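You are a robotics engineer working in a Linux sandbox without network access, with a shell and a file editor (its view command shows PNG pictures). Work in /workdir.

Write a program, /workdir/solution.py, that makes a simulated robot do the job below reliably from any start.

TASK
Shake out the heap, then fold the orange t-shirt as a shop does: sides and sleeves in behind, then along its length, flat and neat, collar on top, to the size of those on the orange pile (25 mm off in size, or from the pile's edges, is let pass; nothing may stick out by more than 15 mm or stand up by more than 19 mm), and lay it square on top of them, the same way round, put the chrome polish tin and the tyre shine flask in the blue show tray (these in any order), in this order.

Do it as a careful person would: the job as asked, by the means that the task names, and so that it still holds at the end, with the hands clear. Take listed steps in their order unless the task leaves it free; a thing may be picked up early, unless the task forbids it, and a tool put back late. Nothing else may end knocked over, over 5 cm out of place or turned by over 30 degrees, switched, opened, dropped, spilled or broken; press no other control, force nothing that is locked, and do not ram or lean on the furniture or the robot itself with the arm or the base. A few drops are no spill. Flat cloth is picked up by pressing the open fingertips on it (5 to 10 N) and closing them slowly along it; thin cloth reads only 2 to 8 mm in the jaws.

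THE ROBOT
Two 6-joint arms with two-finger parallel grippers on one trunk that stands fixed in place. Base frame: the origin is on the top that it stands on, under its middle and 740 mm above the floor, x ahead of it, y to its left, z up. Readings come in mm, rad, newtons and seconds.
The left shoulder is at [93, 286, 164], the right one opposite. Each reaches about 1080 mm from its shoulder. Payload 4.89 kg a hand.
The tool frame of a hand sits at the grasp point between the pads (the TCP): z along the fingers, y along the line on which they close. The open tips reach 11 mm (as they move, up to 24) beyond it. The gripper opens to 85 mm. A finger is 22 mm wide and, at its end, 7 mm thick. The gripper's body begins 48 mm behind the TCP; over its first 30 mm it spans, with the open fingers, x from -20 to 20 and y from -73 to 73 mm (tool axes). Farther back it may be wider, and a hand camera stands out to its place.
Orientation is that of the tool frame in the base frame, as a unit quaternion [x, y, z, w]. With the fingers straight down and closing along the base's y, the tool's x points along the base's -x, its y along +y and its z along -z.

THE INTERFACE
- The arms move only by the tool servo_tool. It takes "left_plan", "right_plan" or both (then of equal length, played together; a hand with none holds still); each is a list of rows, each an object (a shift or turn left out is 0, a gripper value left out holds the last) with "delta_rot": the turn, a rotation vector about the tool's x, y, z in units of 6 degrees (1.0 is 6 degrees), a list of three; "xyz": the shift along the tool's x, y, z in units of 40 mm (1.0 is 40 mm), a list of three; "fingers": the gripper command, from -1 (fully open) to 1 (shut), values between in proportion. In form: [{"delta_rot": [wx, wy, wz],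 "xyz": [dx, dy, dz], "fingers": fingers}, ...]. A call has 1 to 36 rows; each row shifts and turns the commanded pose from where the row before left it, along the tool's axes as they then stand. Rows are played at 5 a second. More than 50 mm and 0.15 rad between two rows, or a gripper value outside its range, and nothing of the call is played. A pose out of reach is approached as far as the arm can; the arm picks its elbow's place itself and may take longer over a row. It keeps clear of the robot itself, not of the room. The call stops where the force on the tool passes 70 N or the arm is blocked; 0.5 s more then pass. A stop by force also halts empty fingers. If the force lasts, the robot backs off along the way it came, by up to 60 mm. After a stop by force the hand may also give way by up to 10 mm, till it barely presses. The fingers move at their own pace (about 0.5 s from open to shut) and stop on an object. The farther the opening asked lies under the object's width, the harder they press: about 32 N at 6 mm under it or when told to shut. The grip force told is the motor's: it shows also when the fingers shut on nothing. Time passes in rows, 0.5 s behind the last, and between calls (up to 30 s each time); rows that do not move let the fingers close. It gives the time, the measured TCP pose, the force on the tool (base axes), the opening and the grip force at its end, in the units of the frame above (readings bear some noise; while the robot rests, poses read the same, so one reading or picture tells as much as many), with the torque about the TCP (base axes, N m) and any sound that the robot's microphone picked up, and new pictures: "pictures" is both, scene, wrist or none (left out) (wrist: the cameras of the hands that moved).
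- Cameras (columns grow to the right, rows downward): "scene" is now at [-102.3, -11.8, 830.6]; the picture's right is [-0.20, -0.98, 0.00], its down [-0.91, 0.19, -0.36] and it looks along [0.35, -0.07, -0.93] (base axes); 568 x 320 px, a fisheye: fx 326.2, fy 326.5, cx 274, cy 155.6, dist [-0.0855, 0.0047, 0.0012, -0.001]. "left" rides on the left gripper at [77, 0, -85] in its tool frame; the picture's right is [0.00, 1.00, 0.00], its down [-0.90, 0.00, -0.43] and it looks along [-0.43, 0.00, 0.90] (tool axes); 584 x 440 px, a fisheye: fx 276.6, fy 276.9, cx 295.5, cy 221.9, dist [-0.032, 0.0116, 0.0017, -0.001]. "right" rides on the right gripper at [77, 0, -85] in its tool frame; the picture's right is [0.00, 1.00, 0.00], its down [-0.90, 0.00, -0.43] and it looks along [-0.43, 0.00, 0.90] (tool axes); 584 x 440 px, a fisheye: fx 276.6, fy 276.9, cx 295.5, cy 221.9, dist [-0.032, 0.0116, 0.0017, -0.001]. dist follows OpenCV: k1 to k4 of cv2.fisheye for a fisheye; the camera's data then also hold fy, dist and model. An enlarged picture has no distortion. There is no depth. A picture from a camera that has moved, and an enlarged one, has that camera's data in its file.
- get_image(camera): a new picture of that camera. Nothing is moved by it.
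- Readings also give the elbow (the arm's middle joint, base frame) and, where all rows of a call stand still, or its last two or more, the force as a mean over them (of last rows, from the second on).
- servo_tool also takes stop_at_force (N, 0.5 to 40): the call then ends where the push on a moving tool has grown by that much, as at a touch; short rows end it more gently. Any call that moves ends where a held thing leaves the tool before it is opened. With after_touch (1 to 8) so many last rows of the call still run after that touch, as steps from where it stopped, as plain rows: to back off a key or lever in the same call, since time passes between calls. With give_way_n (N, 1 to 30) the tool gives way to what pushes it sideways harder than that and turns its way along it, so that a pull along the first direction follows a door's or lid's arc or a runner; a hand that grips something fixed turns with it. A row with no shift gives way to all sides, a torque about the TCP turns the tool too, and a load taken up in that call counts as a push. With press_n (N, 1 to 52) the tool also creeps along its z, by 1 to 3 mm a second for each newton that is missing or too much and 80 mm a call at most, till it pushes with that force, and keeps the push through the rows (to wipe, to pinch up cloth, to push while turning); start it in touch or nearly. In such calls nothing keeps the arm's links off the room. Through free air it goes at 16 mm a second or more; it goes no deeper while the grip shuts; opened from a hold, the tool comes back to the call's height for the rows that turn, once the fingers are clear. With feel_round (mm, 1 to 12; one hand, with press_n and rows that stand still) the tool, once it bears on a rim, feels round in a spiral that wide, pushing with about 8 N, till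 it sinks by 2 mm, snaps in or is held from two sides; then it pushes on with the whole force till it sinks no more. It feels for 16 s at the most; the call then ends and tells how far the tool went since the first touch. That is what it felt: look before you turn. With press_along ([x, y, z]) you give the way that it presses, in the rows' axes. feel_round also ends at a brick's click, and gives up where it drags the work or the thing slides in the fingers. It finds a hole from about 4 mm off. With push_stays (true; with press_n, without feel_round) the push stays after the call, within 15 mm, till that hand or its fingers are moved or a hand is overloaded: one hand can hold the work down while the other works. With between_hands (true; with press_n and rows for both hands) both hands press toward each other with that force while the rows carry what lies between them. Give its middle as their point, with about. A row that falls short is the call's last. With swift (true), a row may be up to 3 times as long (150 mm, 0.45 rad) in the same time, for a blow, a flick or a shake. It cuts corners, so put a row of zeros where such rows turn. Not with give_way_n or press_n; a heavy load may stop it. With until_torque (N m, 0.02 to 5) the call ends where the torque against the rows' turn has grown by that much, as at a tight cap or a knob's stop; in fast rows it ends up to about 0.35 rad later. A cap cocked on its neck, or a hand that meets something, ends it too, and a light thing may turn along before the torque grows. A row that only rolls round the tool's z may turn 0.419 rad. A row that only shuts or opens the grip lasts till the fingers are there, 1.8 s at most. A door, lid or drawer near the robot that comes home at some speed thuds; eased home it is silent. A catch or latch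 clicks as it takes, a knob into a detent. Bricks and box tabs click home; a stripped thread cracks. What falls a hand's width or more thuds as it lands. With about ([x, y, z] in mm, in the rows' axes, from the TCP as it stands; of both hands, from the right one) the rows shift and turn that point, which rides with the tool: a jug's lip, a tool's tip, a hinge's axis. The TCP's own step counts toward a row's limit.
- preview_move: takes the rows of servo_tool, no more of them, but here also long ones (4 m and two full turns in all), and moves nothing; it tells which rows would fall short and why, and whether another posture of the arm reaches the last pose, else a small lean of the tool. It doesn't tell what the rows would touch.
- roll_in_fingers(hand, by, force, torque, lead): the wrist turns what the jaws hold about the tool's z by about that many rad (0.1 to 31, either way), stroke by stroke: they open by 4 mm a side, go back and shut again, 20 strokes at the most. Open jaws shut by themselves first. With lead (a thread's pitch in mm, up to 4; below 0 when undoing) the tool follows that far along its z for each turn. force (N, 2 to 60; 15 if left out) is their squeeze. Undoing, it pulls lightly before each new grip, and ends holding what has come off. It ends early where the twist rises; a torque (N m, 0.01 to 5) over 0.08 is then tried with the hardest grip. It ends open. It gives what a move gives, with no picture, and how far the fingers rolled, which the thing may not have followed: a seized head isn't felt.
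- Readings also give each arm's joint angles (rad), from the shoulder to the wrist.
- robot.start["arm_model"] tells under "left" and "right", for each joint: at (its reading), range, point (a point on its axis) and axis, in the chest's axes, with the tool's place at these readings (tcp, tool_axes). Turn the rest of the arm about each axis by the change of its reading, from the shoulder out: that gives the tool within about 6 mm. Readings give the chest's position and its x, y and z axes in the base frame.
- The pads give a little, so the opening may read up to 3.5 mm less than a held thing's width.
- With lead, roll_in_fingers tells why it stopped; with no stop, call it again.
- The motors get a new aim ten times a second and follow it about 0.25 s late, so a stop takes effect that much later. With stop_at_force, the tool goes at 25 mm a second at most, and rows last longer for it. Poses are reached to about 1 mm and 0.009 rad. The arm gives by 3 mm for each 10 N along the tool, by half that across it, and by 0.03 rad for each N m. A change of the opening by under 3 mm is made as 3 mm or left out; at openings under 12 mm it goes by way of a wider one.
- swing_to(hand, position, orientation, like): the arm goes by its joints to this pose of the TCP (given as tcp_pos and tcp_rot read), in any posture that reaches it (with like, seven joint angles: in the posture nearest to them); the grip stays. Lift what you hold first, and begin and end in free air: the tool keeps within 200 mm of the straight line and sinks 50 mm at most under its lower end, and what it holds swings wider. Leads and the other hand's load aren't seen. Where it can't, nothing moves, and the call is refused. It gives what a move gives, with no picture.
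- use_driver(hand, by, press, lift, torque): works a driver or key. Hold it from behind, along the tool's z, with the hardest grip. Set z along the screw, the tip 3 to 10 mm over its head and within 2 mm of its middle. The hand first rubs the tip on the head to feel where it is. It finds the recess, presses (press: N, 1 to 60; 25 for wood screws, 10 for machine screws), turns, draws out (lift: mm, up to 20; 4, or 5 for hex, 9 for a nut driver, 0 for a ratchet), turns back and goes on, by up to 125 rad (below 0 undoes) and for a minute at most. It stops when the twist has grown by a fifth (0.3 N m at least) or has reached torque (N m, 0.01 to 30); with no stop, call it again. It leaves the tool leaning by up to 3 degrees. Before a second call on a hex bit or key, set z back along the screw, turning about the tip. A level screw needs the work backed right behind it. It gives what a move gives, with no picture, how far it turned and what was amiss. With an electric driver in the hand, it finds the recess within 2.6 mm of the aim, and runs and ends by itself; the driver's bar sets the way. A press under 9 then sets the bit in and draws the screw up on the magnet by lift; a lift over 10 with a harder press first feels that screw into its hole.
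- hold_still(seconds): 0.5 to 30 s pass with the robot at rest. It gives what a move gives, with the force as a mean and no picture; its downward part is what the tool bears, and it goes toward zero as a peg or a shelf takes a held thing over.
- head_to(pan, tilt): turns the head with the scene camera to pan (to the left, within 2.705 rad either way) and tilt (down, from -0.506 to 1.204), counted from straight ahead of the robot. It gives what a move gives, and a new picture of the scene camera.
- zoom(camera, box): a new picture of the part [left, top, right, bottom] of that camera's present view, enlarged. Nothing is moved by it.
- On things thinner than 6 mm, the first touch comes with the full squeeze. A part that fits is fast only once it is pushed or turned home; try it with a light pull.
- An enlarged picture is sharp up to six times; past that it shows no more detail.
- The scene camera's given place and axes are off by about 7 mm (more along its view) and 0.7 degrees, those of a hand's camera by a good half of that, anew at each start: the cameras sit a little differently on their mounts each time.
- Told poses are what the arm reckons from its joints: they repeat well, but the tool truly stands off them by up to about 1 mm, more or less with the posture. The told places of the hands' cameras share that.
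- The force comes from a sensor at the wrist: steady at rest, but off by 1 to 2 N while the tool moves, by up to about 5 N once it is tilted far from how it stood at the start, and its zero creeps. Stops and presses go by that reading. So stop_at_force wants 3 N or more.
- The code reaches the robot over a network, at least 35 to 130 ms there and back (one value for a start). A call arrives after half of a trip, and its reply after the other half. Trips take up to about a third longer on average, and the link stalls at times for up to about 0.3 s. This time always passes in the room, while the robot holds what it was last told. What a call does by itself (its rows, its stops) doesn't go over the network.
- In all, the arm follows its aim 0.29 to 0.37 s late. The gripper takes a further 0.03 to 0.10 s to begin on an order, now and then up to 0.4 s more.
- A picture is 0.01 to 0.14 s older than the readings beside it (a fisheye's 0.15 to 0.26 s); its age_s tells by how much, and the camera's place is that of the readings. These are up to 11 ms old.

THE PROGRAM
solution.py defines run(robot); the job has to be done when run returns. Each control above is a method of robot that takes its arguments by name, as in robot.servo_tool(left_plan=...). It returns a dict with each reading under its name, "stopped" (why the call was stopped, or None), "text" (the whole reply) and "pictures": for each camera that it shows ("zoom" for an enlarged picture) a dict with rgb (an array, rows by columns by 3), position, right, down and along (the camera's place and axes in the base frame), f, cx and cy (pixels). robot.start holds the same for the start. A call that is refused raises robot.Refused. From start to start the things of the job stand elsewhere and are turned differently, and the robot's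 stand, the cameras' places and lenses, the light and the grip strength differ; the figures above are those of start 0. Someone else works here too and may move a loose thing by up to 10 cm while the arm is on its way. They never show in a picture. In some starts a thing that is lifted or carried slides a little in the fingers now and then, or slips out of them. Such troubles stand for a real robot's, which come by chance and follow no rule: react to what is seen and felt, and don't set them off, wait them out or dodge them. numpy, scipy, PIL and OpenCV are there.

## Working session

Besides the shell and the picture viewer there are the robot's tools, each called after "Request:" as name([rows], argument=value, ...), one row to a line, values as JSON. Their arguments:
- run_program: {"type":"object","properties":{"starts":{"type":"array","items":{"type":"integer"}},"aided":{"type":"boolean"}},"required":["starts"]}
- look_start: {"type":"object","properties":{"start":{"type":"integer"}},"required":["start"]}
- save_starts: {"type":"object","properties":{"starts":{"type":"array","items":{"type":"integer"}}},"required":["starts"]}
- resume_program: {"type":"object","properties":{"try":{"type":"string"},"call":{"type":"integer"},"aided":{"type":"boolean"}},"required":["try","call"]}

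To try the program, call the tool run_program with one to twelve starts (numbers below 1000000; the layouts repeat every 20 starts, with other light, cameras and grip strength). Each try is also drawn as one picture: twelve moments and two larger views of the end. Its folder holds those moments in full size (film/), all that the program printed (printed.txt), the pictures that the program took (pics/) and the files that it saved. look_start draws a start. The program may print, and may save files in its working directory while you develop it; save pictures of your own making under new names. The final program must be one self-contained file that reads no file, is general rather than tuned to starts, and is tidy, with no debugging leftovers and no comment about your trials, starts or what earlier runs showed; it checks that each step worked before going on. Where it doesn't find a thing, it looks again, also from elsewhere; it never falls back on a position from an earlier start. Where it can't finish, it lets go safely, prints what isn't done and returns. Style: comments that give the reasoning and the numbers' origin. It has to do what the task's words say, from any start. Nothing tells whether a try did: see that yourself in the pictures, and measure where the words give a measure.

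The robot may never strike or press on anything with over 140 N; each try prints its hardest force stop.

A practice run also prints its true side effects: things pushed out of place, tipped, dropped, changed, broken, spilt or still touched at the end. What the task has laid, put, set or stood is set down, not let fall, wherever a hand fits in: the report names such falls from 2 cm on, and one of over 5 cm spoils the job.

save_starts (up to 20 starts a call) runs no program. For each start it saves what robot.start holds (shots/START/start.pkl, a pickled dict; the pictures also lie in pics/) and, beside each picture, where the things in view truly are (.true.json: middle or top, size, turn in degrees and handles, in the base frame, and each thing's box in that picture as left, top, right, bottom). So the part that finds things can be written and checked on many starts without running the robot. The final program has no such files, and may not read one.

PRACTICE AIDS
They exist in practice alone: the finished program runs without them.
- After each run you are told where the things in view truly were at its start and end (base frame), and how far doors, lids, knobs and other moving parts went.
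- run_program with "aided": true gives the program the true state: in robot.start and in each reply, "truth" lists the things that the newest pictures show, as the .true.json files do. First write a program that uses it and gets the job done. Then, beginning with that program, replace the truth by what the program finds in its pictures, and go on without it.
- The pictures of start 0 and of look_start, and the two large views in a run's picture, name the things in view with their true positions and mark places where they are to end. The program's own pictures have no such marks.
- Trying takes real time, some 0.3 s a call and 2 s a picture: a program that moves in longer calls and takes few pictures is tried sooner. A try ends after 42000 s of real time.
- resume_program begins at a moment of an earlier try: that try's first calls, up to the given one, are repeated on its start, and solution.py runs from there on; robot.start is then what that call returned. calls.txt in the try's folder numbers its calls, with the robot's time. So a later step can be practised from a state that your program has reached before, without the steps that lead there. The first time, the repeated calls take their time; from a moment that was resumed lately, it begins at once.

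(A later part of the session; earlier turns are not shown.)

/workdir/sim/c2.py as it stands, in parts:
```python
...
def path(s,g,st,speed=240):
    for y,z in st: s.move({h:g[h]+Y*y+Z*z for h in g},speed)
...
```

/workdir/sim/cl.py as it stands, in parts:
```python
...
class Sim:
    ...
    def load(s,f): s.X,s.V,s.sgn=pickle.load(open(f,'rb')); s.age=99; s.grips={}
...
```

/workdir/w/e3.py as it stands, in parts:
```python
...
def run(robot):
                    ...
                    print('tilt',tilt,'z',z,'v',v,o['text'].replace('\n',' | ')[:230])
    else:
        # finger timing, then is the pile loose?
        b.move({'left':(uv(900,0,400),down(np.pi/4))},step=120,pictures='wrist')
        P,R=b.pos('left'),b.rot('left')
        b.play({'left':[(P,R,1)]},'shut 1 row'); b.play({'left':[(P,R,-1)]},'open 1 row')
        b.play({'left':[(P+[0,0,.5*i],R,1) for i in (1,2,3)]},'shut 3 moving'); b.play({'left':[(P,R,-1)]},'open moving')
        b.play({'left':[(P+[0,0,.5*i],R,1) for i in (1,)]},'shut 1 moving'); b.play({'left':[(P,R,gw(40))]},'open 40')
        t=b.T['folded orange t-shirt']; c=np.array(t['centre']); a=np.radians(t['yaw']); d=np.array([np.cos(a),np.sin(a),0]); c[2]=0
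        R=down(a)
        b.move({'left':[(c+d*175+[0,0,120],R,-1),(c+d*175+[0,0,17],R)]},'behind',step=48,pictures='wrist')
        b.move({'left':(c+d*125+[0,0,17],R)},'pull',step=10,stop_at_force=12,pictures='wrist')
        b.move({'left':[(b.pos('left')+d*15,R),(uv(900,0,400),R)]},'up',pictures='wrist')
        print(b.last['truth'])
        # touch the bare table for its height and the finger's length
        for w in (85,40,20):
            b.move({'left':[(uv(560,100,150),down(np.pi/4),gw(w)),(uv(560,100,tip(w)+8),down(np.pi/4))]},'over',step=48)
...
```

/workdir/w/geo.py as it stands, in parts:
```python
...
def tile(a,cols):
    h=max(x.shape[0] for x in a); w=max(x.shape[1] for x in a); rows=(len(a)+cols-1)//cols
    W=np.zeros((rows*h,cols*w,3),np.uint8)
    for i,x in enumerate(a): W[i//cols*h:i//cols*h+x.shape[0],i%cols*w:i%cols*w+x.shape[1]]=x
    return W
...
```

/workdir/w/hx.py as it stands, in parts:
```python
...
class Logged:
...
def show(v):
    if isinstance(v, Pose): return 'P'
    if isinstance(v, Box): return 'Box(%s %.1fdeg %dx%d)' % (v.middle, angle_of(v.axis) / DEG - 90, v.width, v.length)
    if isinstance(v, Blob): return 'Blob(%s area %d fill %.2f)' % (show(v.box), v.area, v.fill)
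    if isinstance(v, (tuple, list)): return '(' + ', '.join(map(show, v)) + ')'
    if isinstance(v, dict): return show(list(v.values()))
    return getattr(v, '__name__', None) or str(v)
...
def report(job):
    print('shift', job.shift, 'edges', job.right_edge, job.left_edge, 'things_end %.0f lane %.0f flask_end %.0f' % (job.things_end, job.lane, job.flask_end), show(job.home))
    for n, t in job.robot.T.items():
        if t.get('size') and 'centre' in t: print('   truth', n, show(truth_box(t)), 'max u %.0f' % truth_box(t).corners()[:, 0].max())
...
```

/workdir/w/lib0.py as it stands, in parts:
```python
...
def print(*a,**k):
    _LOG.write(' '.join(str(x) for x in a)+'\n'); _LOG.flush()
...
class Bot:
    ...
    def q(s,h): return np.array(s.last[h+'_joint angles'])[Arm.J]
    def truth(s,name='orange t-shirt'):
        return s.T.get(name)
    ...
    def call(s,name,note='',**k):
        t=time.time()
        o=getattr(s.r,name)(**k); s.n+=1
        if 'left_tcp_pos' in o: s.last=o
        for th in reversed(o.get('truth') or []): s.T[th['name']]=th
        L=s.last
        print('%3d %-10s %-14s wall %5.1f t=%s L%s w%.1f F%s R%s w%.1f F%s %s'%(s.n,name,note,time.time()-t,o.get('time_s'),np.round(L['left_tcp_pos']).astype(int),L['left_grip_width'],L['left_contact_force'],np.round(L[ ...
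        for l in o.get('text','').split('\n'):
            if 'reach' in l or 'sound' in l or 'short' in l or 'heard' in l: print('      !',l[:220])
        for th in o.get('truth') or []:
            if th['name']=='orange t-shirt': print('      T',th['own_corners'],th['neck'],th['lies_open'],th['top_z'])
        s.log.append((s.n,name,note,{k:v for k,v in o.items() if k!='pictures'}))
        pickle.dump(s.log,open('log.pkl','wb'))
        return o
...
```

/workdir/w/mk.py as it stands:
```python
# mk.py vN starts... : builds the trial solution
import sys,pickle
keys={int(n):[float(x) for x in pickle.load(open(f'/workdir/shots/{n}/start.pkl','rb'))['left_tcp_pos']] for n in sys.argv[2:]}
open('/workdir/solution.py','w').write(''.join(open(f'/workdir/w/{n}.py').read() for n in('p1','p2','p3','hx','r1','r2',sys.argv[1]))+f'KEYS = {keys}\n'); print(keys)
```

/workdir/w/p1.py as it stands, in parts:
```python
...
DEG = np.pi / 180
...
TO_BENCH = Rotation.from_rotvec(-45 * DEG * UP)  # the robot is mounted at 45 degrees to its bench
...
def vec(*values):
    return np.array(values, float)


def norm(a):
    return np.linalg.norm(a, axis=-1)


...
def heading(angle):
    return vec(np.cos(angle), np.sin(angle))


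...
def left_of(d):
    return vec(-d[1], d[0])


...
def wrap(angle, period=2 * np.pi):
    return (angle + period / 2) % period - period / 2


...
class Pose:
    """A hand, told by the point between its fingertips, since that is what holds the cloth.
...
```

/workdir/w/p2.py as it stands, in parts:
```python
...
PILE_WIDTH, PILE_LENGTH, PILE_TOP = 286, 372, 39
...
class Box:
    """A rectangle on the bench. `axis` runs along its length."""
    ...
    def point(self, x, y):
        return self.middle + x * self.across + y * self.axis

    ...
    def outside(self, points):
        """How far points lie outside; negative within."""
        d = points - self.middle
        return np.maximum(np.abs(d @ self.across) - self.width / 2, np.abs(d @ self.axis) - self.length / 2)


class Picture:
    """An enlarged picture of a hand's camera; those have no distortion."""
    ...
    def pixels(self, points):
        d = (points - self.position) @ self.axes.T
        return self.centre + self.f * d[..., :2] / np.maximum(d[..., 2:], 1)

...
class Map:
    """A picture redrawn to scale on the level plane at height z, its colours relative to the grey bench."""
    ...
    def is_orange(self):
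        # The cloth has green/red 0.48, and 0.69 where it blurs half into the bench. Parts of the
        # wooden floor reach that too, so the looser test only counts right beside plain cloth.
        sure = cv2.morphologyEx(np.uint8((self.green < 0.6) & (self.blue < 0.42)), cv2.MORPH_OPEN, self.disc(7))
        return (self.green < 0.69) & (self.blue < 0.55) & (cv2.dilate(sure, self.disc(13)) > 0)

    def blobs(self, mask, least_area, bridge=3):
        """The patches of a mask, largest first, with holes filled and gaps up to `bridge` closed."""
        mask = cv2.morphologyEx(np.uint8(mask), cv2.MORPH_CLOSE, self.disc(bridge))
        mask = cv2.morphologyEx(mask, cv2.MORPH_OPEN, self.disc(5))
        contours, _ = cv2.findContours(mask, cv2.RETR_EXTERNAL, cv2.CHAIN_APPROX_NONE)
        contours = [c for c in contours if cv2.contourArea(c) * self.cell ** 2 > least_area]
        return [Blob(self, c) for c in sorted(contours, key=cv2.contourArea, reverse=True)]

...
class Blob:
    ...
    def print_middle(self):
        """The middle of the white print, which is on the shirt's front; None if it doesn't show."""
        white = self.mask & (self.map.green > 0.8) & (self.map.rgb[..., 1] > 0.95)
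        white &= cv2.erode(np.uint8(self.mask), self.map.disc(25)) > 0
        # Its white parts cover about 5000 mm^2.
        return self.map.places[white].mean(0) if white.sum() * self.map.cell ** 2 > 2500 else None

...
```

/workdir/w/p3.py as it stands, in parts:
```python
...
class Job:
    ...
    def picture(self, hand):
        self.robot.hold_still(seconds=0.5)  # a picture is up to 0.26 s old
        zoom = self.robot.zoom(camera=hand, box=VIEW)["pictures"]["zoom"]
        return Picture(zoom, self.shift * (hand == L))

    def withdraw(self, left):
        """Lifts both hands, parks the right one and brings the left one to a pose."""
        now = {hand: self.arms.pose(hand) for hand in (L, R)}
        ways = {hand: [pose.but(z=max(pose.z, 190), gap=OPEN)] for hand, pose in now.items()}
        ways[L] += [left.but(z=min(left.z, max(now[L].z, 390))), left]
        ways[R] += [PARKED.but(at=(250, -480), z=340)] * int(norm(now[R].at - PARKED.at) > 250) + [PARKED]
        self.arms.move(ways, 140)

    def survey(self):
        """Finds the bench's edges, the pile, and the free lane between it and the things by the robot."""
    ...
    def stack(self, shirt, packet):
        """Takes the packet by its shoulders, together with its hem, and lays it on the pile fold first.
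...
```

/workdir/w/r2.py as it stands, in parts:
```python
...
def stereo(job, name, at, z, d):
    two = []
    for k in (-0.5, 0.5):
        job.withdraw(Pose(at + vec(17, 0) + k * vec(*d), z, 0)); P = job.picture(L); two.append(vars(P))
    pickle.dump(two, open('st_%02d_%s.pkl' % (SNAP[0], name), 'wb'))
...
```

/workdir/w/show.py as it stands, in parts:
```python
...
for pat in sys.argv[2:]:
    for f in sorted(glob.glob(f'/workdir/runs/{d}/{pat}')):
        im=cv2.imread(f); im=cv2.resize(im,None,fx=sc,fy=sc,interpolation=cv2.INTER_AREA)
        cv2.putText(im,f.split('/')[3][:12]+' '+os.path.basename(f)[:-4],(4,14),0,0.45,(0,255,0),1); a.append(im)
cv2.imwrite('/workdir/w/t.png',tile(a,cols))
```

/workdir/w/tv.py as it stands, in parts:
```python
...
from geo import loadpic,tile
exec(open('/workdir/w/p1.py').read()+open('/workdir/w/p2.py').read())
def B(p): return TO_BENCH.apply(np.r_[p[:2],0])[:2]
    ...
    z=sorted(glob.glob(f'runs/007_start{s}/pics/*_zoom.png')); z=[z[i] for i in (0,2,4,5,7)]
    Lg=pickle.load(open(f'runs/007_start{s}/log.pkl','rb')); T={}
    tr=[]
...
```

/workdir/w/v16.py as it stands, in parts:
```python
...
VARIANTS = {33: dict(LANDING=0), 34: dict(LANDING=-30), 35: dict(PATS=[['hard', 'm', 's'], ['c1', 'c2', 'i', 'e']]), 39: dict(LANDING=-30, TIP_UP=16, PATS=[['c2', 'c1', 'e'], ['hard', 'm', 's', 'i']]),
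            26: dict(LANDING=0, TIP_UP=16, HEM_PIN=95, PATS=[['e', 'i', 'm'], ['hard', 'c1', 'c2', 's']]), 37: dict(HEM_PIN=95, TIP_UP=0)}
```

View /workdir/w/t1.png

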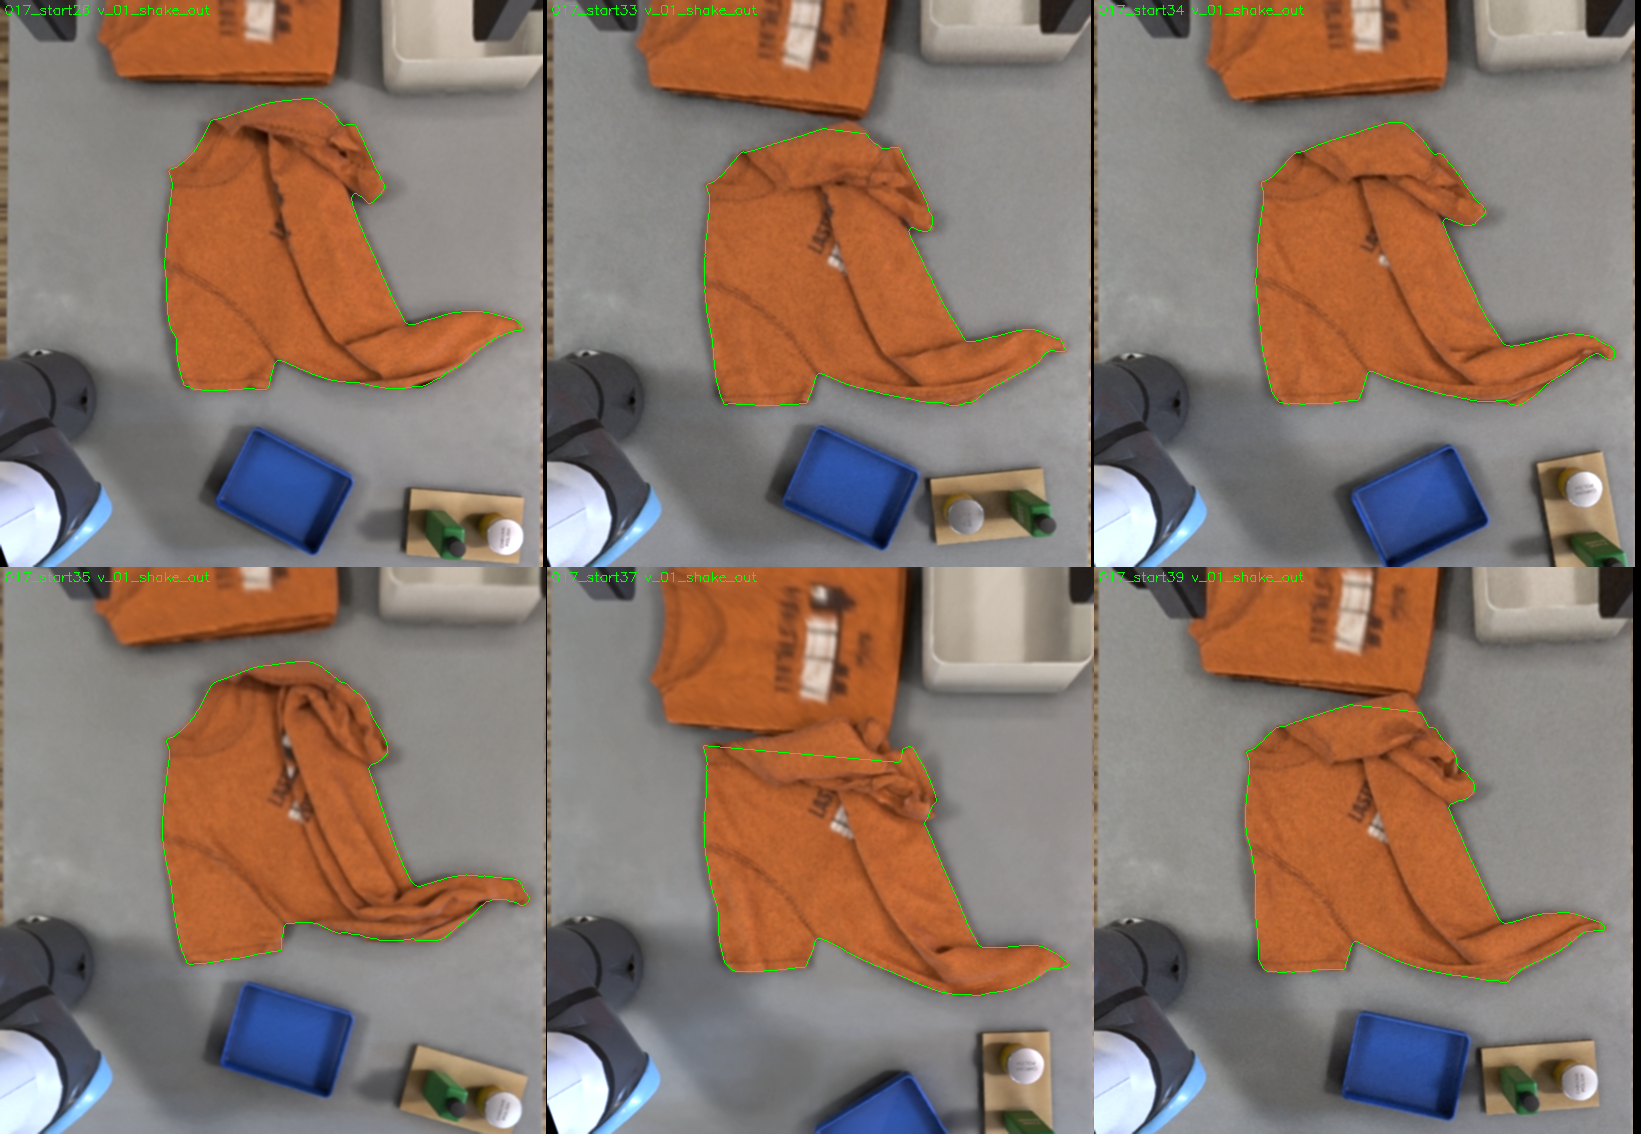

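View /workdir/w/t2.png

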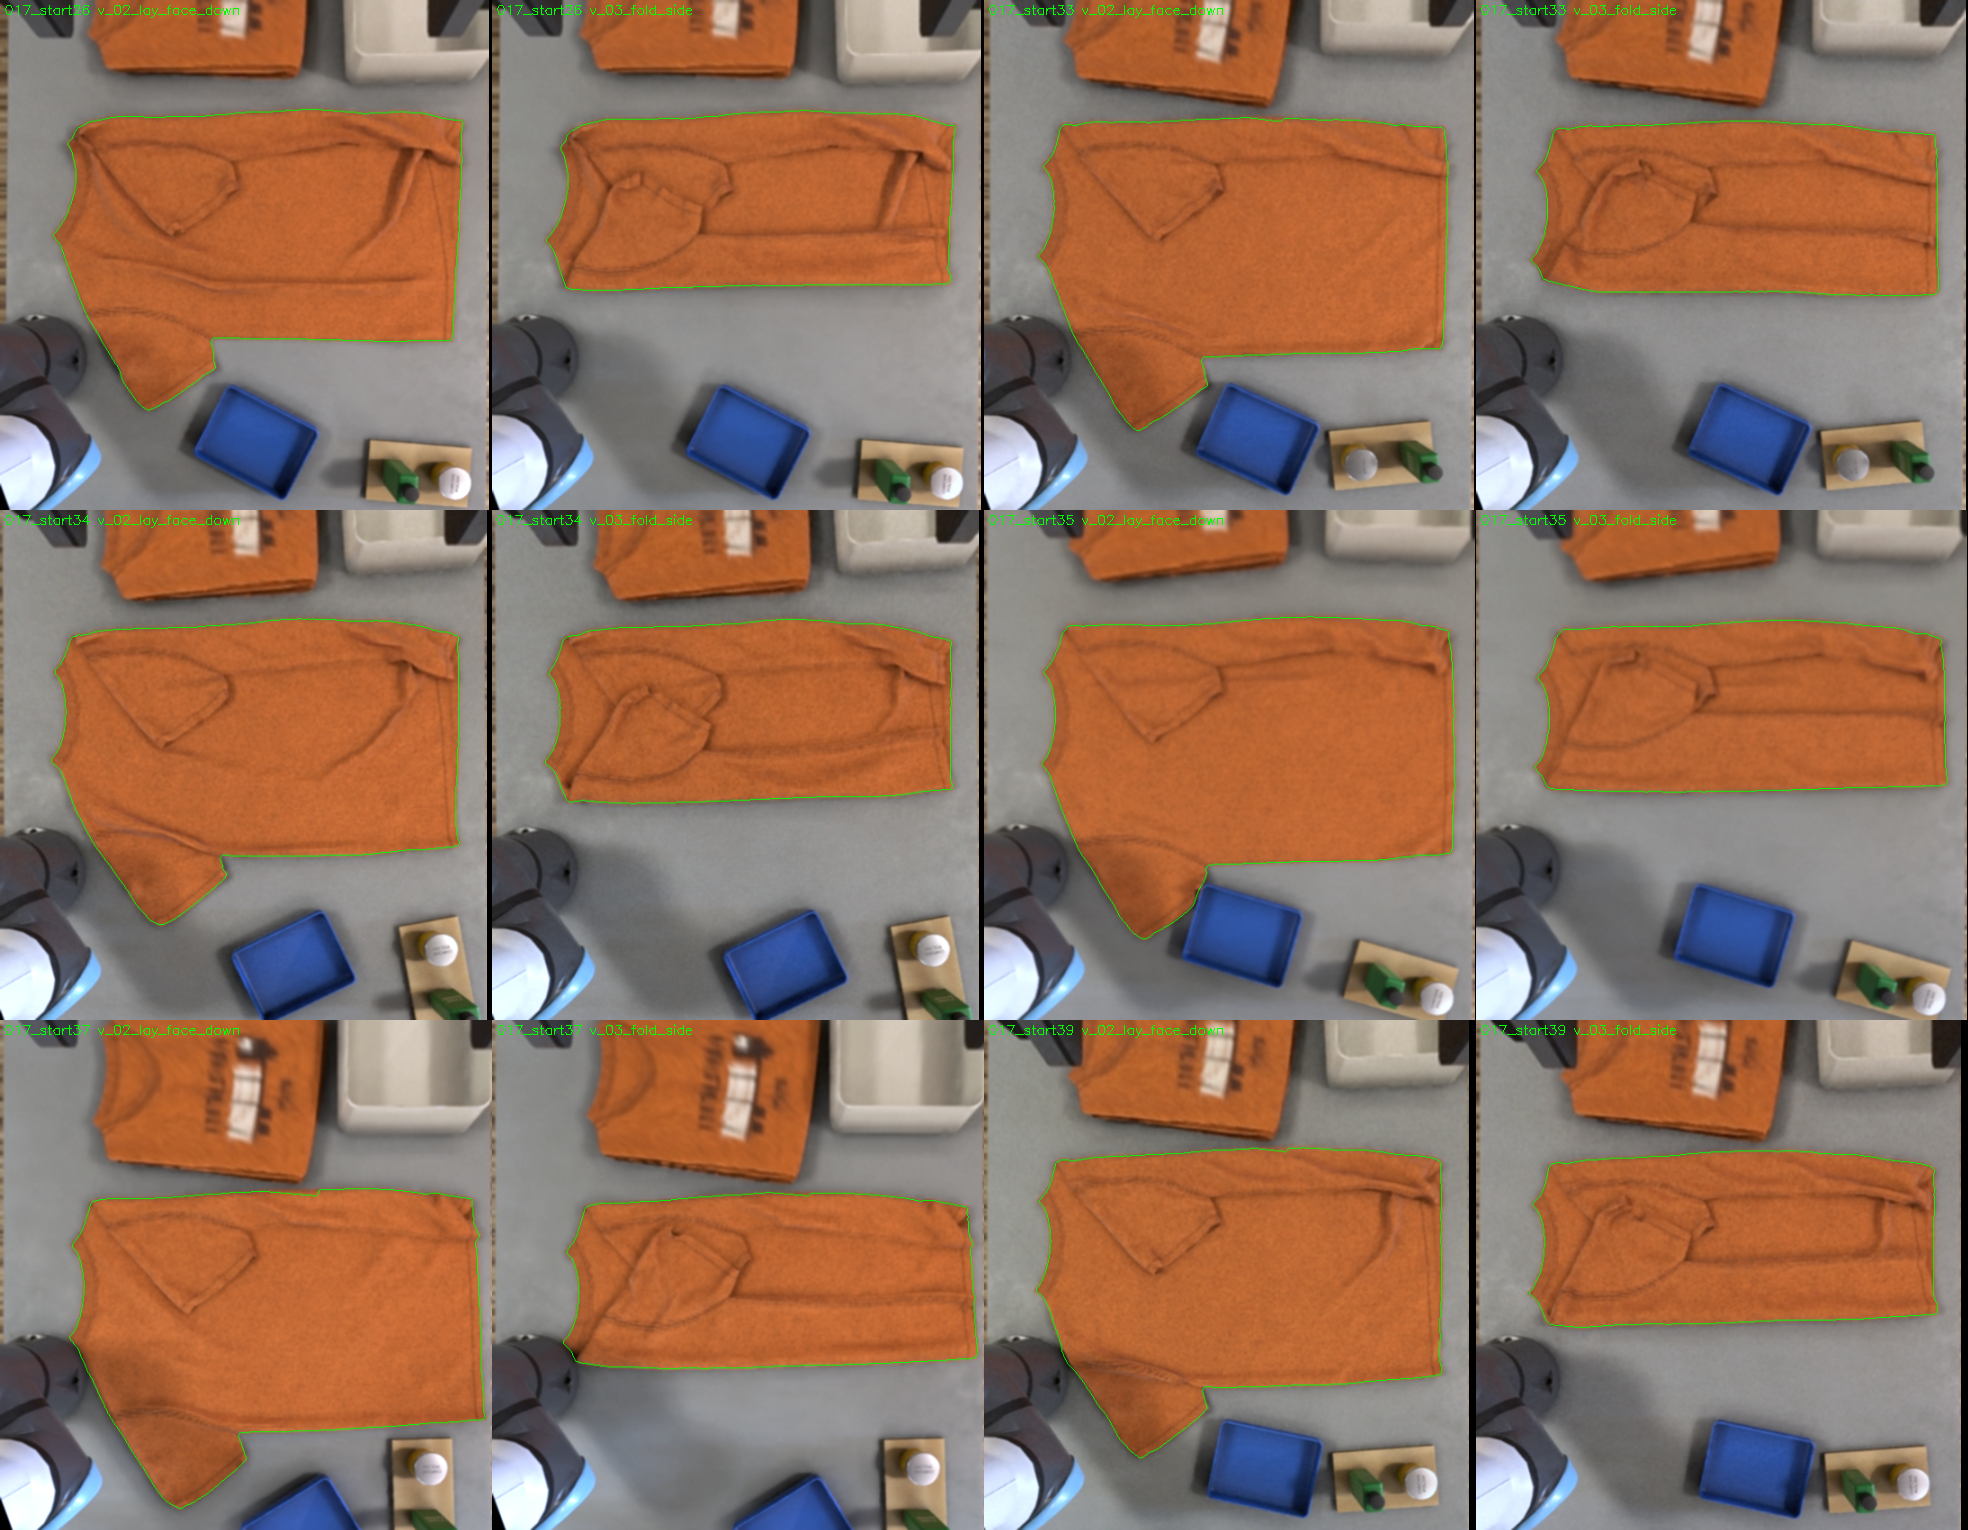

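```bash
cd /workdir && cat > w/fin.py <<'E'
import sys,glob,pickle,re,time
exec(open('/workdir/w/p1.py').read()+open('/workdir/w/p2.py').read())
sys.path.insert(0,'/workdir/w')
from geo import tile
np.set_printoptions(precision=0,suppress=True)
def truth_box(t): return Box(TO_BENCH.apply(t['centre'])[:2], left_of(heading(wrap((t['yaw'] - 45) * DEG, np.pi))), *t['size'][:2])
def pic(d):
    P=Picture.__new__(Picture); vars(P).update(d); return P
def relief(pictures, box, sig=5):
    levels = np.arange(PILE_TOP - 4, PILE_TOP + 80, 2)
    matches = []
    for z in levels:
        charts = [Map(p, z, box.middle - 240, box.middle + 240, 2) for p in pictures]
        a, b = (shade - cv2.GaussianBlur(shade, (0, 0), 4) for shade in (np.log(c.rgb.sum(-1)) for c in charts))
        ab, aa, bb = (cv2.GaussianBlur(x, (0, 0), 3) for x in (a * b, a * a, b * b))
        matches.append(cv2.GaussianBlur(ab / np.sqrt(aa * bb + 1e-12), (0, 0), sig))
    return charts[0].places, levels[np.argmax(matches, 0)] - PILE_TOP, np.max(matches, 0)
ims=[]
for d in sorted(glob.glob('/workdir/runs/'+sys.argv[1])):
    log=pickle.load(open(d+'/log.pkl','rb'))
    for f in sorted(glob.glob(d+'/st_*stack*.pkl')):
        two=[pic(x) for x in pickle.load(open(f,'rb'))]
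        # find truth at that time: by camera position
        T={}; best=None; lastp=None
        for n,name,_,o in log:
            for t in reversed(o.get('truth') or []): T[t['name']]=t
            if 'left_tcp_pos' in o: lastp=TO_BENCH.apply(o['left_tcp_pos'])
            if name=='zoom' and lastp is not None and 'folded orange t-shirt' in T and T['orange t-shirt']['centre'][2]>35:
                e=norm(lastp[:2]-[77,0]-two[1].position[:2])
                if e<22: best=(best or [])+[dict(T)]
        if not best: continue
        k=sorted(glob.glob(d+'/st_*stack*.pkl')).index(f); T=best[min(k,len(best)-1)]
        p=truth_box(T['folded orange t-shirt']); t=T['orange t-shirt']; loc=lambda q: np.stack([(q-p.middle)@p.across,(q-p.middle)@p.axis],-1)
        t0=time.time(); g,H,m=relief(two,p); dt=time.time()-t0; ins=(p.outside(g)<-12)&(m>0.3)
        charts=[Map(P,PILE_TOP+16,p.middle-300,p.middle+300) for P in two]
        b=charts[0].blobs(charts[0].is_orange()&charts[1].is_orange(),5e4)[0]; o=loc(b.outline)
        pm=[c.blobs(c.is_orange(),5e4)[0].print_middle() for c in charts]; pm=None if any(x is None for x in pm) else loc(np.mean(pm,0))
        neck=loc(TO_BENCH.apply(t['neck'])[:2])
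        print(f[14:-4].replace('/st','').replace('start',''),'top',t['top_z']-39,'H',np.percentile(H[ins],[50,90,98,99.5,100]),'valid %.2f'%(ins.sum()/(p.outside(g)<-12).sum()),'neck',neck,'print',pm,'d',None if pm is None else neck-pm,'out',o.min(0),o.max(0))
        col=cv2.applyColorMap(np.uint8(np.clip(H/60,0,1)*255),cv2.COLORMAP_TURBO); col[~ins]//=5; col=np.ascontiguousarray(col.transpose(1,0,2)[::-1,::-1]); cv2.putText(col,f[14:-4].replace('/st','').replace('start',''),(2,12),0,0.4,(255,255,255),1); ims.append(col)
print(dt); cv2.imwrite('/workdir/w/t.png',tile(ims,8))
E
python3 w/fin.py '01[4-7]_*'; grep -h 'truth' runs/017_start37/log.txt | head -20 | cut -c1-150; python3 - <<'E'
import pickle
log=pickle.load(open('/workdir/runs/017_start37/log.pkl','rb'))
seen={}
for n,name,_,o in log:
    for t in o.get('truth') or []: seen[t['name']]=t
for k,t in seen.items(): print(k,t.get('size'),t.get('foot_top_z'))
E
```

```text
014_0_12_stack top 46.0 H [22. 38. 42. 44. 48.] valid 1.00 neck [ 24. 163.] print [-22. -44.] d [ 46. 208.] out [-163. -170.] [136. 184.]
014_1_11_stack top 46.0 H [22. 40. 44. 52. 66.] valid 1.00 neck [  5. 138.] print [-16. -72.] d [ 20. 211.] out [-152. -187.] [156. 162.]
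014_18_11_stack top 46.0 H [26. 38. 42. 76. 78.] valid 1.00 neck [ 16. 154.] print [ 12. -56.] d [  4. 210.] out [-142. -172.] [156. 181.]
014_3_12_stack top 50.0 H [24. 32. 42. 64. 74.] valid 0.99 neck [ 29. 139.] print [  1. -56.] d [ 29. 195.] out [-147. -171.] [151. 171.]
014_7_11_stack top 64.0 H [26. 36. 44. 58. 64.] valid 0.98 neck [18. 79.] print [  3. -75.] d [ 14. 154.] out [-136. -200.] [155. 162.]
014_9_11_stack top 47.0 H [28. 40. 44. 46. 74.] valid 0.99 neck [ 16. 121.] print [-11. -70.] d [ 27. 191.] out [-149. -183.] [145. 163.]
015_22_08_stackA top 48.0 H [16. 34. 36. 40. 78.] valid 0.99 neck [ 24. 138.] print [ -3. -85.] d [ 27. 223.] out [-139. -165.] [157. 162.]
015_22_09_stackB top 48.0 H [20. 34. 38. 40. 78.] valid 0.99 neck [ 23. 142.] print [ -1. -80.] d [ 25. 222.] out [-139. -164.] [159. 163.]
015_22_10_stackC top 41.0 H [14. 26. 30. 32. 34.] valid 0.99 neck [ 21. 142.] print [ -4. -81.] d [ 25. 223.] out [-143. -163.] [154. 163.]
015_24_08_stackA top 55.0 H [24. 42. 50. 52. 78.] valid 0.97 neck [-13. 124.] print [-22. -99.] d [ 10. 223.] out [-158. -181.] [148. 164.]
015_24_09_stackB top 57.0 H [24. 42. 44. 46. 48.] valid 1.00 neck [-14. 189.] print [-31.  -2.] d [ 17. 191.] out [-156. -168.] [142. 194.]
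015_24_10_stackC top 49.0 H [22. 34. 38. 38. 42.] valid 1.00 neck [-14. 189.] print [-28.   1.] d [ 14. 188.] out [-157. -168.] [140. 194.]
015_25_08_stackA top 77.0 H [24. 52. 60. 64. 72.] valid 0.98 neck [ 97. 102.] print None d None out [-141. -181.] [168. 175.]
015_25_09_stackB top 73.0 H [22. 48. 58. 60. 78.] valid 0.98 neck [ 84. 192.] print None d None out [-147. -169.] [175. 198.]
015_25_10_stackC top 59.0 H [22. 38. 44. 48. 78.] valid 0.98 neck [ 84. 187.] print None d None out [-152. -169.] [173. 198.]
015_28_08_stackA top 55.0 H [30. 50. 54. 78. 78.] valid 0.93 neck [  7. 126.] print [  -0. -112.] d [  8. 238.] out [-149. -181.] [145. 166.]
015_28_09_stackB top 55.0 H [30. 48. 54. 78. 78.] valid 0.93 neck [  6. 129.] print [  -0. -111.] d [  7. 240.] out [-149. -181.] [145. 167.]
015_28_10_stackC top 47.0 H [26. 40. 48. 54. 68.] valid 0.94 neck [  5. 123.] print [  -0. -112.] d [  5. 235.] out [-151. -180.] [146. 167.]
015_31_09_stackA top 53.0 H [26. 40. 50. 52. 78.] valid 0.99 neck [  5. 138.] print [-26. -67.] d [ 30. 205.] out [-149. -171.] [148. 163.]
015_31_10_stackB top 53.0 H [26. 42. 48. 50. 50.] valid 1.00 neck [  6. 171.] print [-43.  11.] d [ 49. 160.] out [-166. -170.] [142. 200.]
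015_31_11_stackC top 45.0 H [22. 34. 40. 42. 44.] valid 1.00 neck [  6. 171.] print [-44.   8.] d [ 49. 163.] out [-169. -171.] [141. 200.]
015_32_08_stackA top 51.0 H [24. 38. 50. 52. 78.] valid 0.98 neck [ 15. 163.] print [  3. -59.] d [ 13. 222.] out [-148. -163.] [156. 188.]
015_32_09_stackB top 51.0 H [24. 36. 48. 52. 78.] valid 0.98 neck [ 15. 163.] print [  2. -59.] d [ 13. 222.] out [-148. -163.] [156. 188.]
015_32_10_stackC top 42.0 H [22. 32. 40. 42. 64.] valid 0.99 neck [ 16. 162.] print [ -0. -60.] d [ 16. 222.] out [-152. -164.] [154. 190.]
017_26_08_stackA top 50.0 H [22. 40. 42. 76. 78.] valid 0.97 neck [ -2. 128.] print [-22. -73.] d [ 20. 200.] out [-152. -176.] [152. 162.]
017_26_09_stackB top 38.0 H [18. 28. 32. 36. 78.] valid 0.97 neck [ -1. 129.] print [-21. -73.] d [ 20. 202.] out [-152. -175.] [148. 162.]
017_33_08_stackA top 43.0 H [22. 32. 36. 38. 38.] valid 1.00 neck [ 17. 149.] print [ -9. -65.] d [ 26. 214.] out [-151. -176.] [142. 175.]
017_33_09_stackB top 35.0 H [18. 24. 30. 30. 32.] valid 1.00 neck [ 16. 148.] print [-11. -65.] d [ 27. 213.] out [-149. -177.] [136. 173.]
017_34_08_stackA top 42.0 H [16. 24. 32. 64. 64.] valid 1.00 neck [ -2. 152.] print [-31. -41.] d [ 29. 193.] out [-161. -171.] [147. 179.]
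017_34_09_stackB top 33.0 H [16. 20. 24. 60. 64.] valid 1.00 neck [ -2. 153.] print [-31. -41.] d [ 29. 194.] out [-161. -172.] [146. 179.]
017_35_08_stackA top 43.0 H [28. 40. 44. 46. 48.] valid 0.99 neck [ 36. 133.] print [  3. -85.] d [ 33. 218.] out [-150. -191.] [134. 166.]
017_37_09_stackA top 49.0 H [30. 40. 48. 78. 78.] valid 1.00 neck [ 14. 149.] print [  1. -68.] d [ 13. 217.] out [-144. -177.] [151. 173.]
017_37_10_stackB top 38.0 H [24. 32. 34. 36. 78.] valid 1.00 neck [ 15. 149.] print [  0. -69.] d [ 15. 218.] out [-146. -177.] [144. 171.]
017_39_08_stackA top 46.0 H [16. 24. 30. 36. 76.] valid 0.99 neck [  1. 139.] print [-15. -68.] d [ 16. 207.] out [-151. -174.] [150. 168.]
017_39_09_stackB top 31.0 H [16. 20. 22. 24. 24.] valid 0.99 neck [  0. 139.] print [-16. -68.] d [ 16. 207.] out [-150. -176.] [145. 168.]
0.7231707572937012
   truth tyre shine flask Box([ 109.6 -382.5] -89.0deg 44x30) max u 125
   truth chrome polish tin Box([ 200.1 -379.7] -89.0deg 52x52) max u 227
   truth polish board Box([ 154.9 -381.1] -89.0deg 100x170) max u 241
   truth folded orange t-shirt Box([815.3 -23.3] -6.0deg 286x372) max u 977
orange t-shirt None None
chrome polish tin [52.0, 52.0, 36.0] [10.0, 46.0]
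meet tray [124.0, 164.0] None
tyre shine flask [44.0, 30.0, 103.0] [10.0, 113.0]
polish board [100.0, 170.0, 10.0] [0.0, 10.0]
folded orange t-shirt [286.0, 372.0, 20.0] [0.0, 20.0]
blue show tray [130.0, 170.0, 30.0] [0.0, 30.0]
white washing tub [290.0, 220.0, 80.0] [0.0, 80.0]
```

View /workdir/w/t.png

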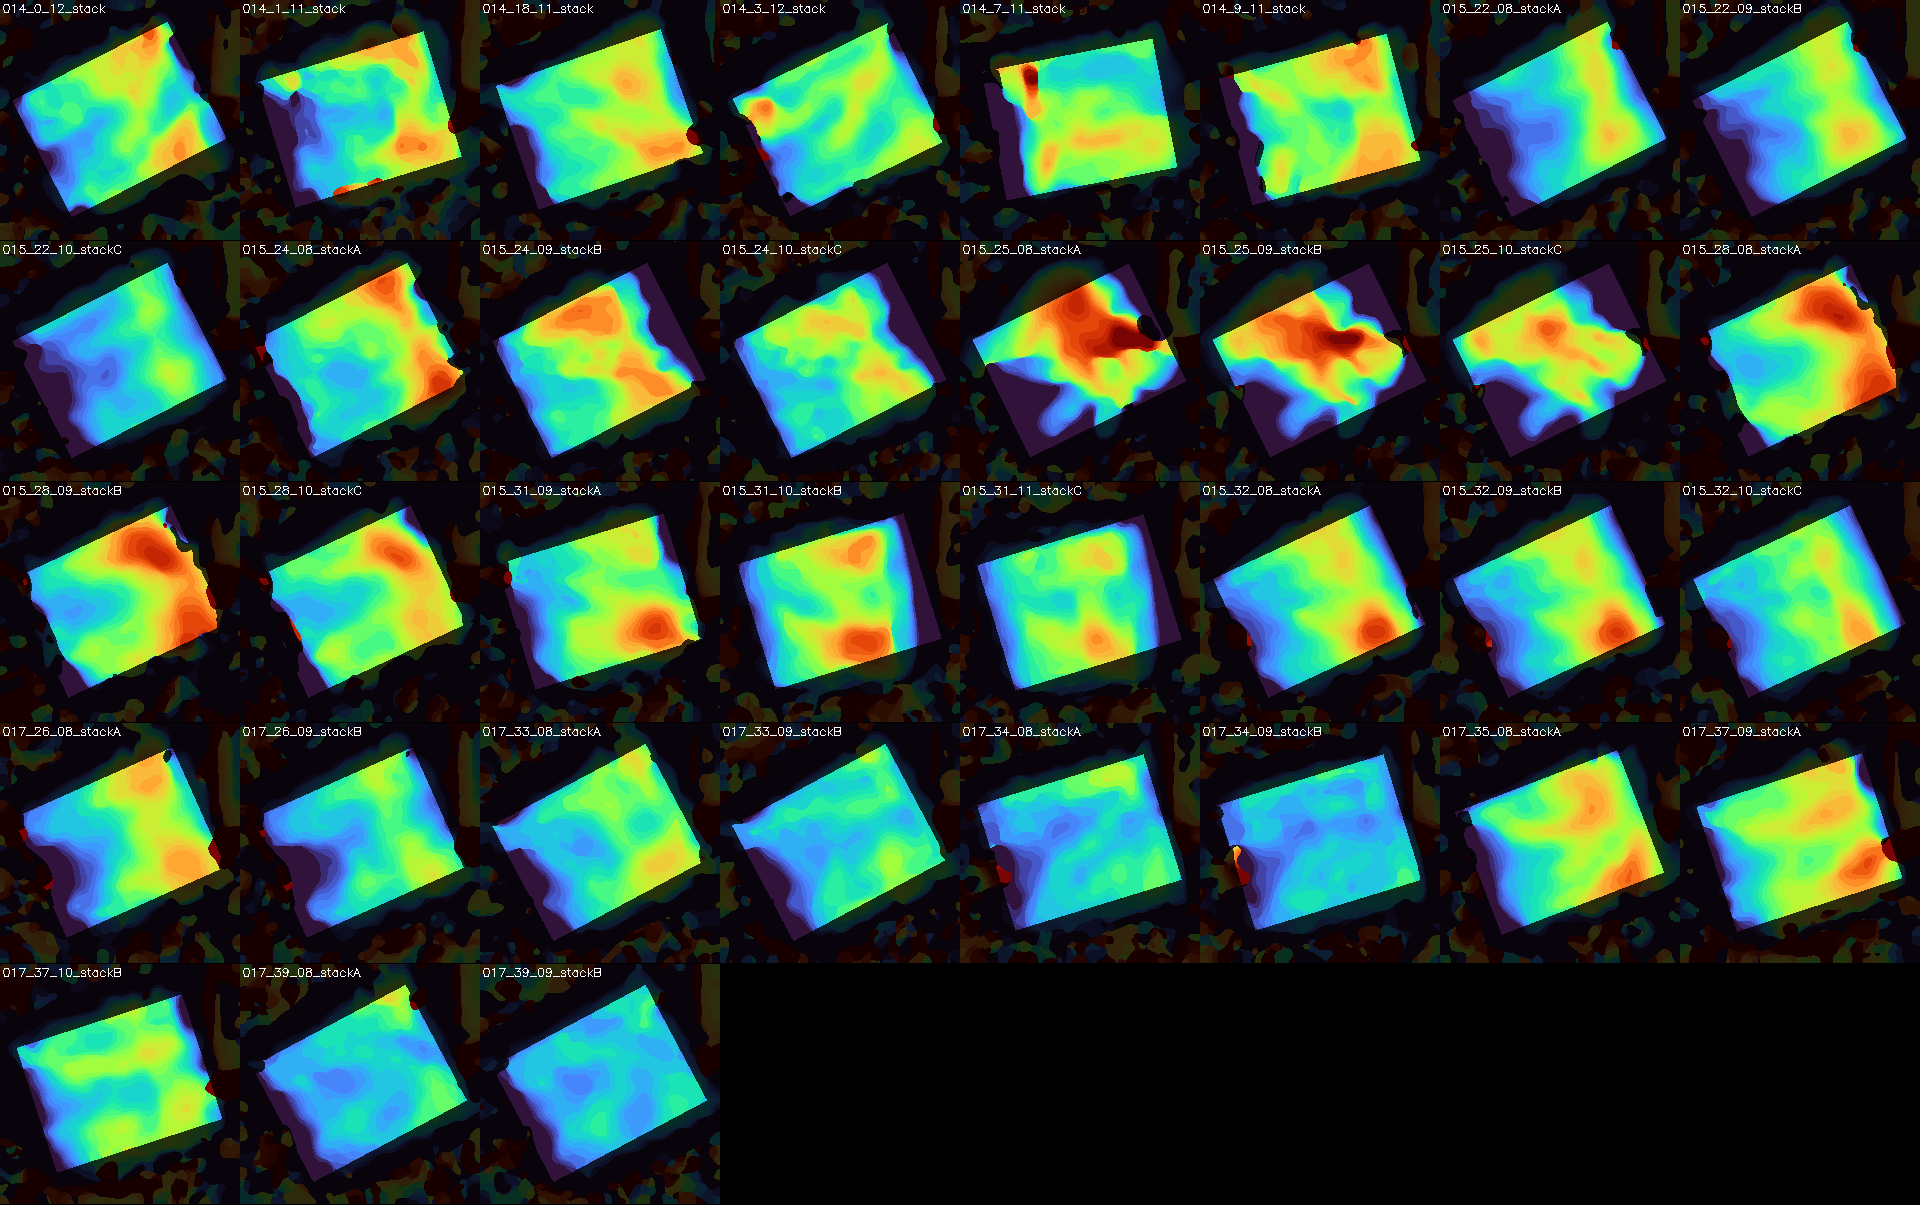

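```bash
cd /workdir && cat > w/v18.py <<'E'
REHEARSE = []; VARIANTS = {}
def run(robot):
    job = Job(Logged(robot)); job.notes = []
    job.survey(); report(job); print(show(job.pile_seen)); stereo(job, 'stackbare', job.pile.middle, 440, (0, 130))
    p = job.pile
    for name, at in (('fold', p.point(0, -186)), ('collar', p.point(0, 186)), ('near', p.point(-143, 0))):
        job.withdraw(Pose(at + vec(77, 0), 200, 0)); P = job.picture(L); pickle.dump(vars(P), open(name + '.pkl', 'wb'))
E
python3 w/mk.py v18 37
```

```text
{37: [529.5, 187.3, 326.8]}
```

Request:
run_program(starts=[37], aided=true)

```text
start 37: the program ran to its end; ended at 24 s after 24 calls; force stops 0; side effects: none; picture: runs/018_start37/film.png
truly, at the start (base frame, mm): orange t-shirt middle [519.0, 192.0, 44.0], its own corners (two of the hem, then the upper outer ends) [[447.0, 252.0, 4.0], [540.0, 197.0, 2.0], [374.0, 159.0, 12.0], [513.0, 282.0, 1.0]], the middle of its top edge [574.0, 92.0, 5.0], 12% lying open; chrome polish tin middle [410.0, -127.0, 28.0], turned 136.0 degrees; meet tray top [188.0, -66.0, 4.0], turned 77.0 degrees; tyre shine flask middle [348.0, -193.0, 62.0], turned 136.0 degrees
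truly, at the end (base frame, mm): orange t-shirt middle [519.0, 192.0, 44.0], its own corners (two of the hem, then the upper outer ends) [[447.0, 252.0, 4.0], [540.0, 197.0, 2.0], [374.0, 159.0, 12.0], [513.0, 282.0, 1.0]], the middle of its top edge [574.0, 92.0, 5.0], 12% lying open; chrome polish tin middle [410.0, -127.0, 28.0], turned 136.0 degrees; meet tray top [188.0, -66.0, 4.0], turned 77.0 degrees; tyre shine flask middle [348.0, -193.0, 62.0], turned 136.0 degrees; folded orange t-shirt middle [593.0, 560.0, 29.0], turned 39.0 degrees; folded orange t-shirt middle [601.0, 559.0, 10.0], turned 36.0 degrees; white washing tub middle [880.0, 385.0, 40.0], turned 45.0 degrees; polish board middle [379.0, -160.0, 5.0], turned 136.0 degrees
```

```bash
cd /workdir && grep -E 'Blob|Box|shift' runs/018_start37/log.txt; python3 - <<'E'
import pickle
exec(open('/workdir/w/p1.py').read()+open('/workdir/w/p2.py').read())
def pic(d):
    P=Picture.__new__(Picture); vars(P).update(d); return P
p=Box(TO_BENCH.apply([593,560,0])[:2],heading((39+45)*DEG),286,372)
import glob
Ps=[pic(pickle.load(open(glob.glob('/workdir/runs/018_start37/st_*')[0],'rb'))[0])]+[pic(pickle.load(open(f'/workdir/runs/018_start37/{n}.pkl','rb'))) for n in('fold','collar')]
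ims=[]
for P in Ps:
    x,y=np.meshgrid(np.arange(-180,180,0.6),np.arange(230,-230,-0.6))
    g=p.middle+x[...,None]*p.across+y[...,None]*p.axis
    im=cv2.remap(P.rgb,P.pixels(np.dstack([g,np.full(x.shape,35)])).astype(np.float32),None,cv2.INTER_CUBIC)[:,:,::-1].copy()
    cv2.rectangle(im,(int((180-143)/.6),int((230-186)/.6)),(int((180+143)/.6),int((230+186)/.6)),(0,255,0),1); ims.append(im)
cv2.imwrite('/workdir/w/t.png',np.hstack(ims))
E
```

```text
  -> find_pile Box([817.2 -23.7] -5.9deg 286x372)
shift [ 3.5 -3.   0. ] edges -496.5 327.0 things_end 243 lane 449 flask_end 150 Box([817.2 -23.7] -5.9deg 286x372)
   truth tyre shine flask Box([ 109.6 -382.5] -89.0deg 44x30) max u 125
   truth chrome polish tin Box([ 200.1 -379.7] -89.0deg 52x52) max u 227
   truth polish board Box([ 154.9 -381.1] -89.0deg 100x170) max u 241
   truth folded orange t-shirt Box([815.3 -23.3] -6.0deg 286x372) max u 977
Blob(Box([816.8 -27.7] -5.9deg 280x355) area 92121 fill 0.92)
```

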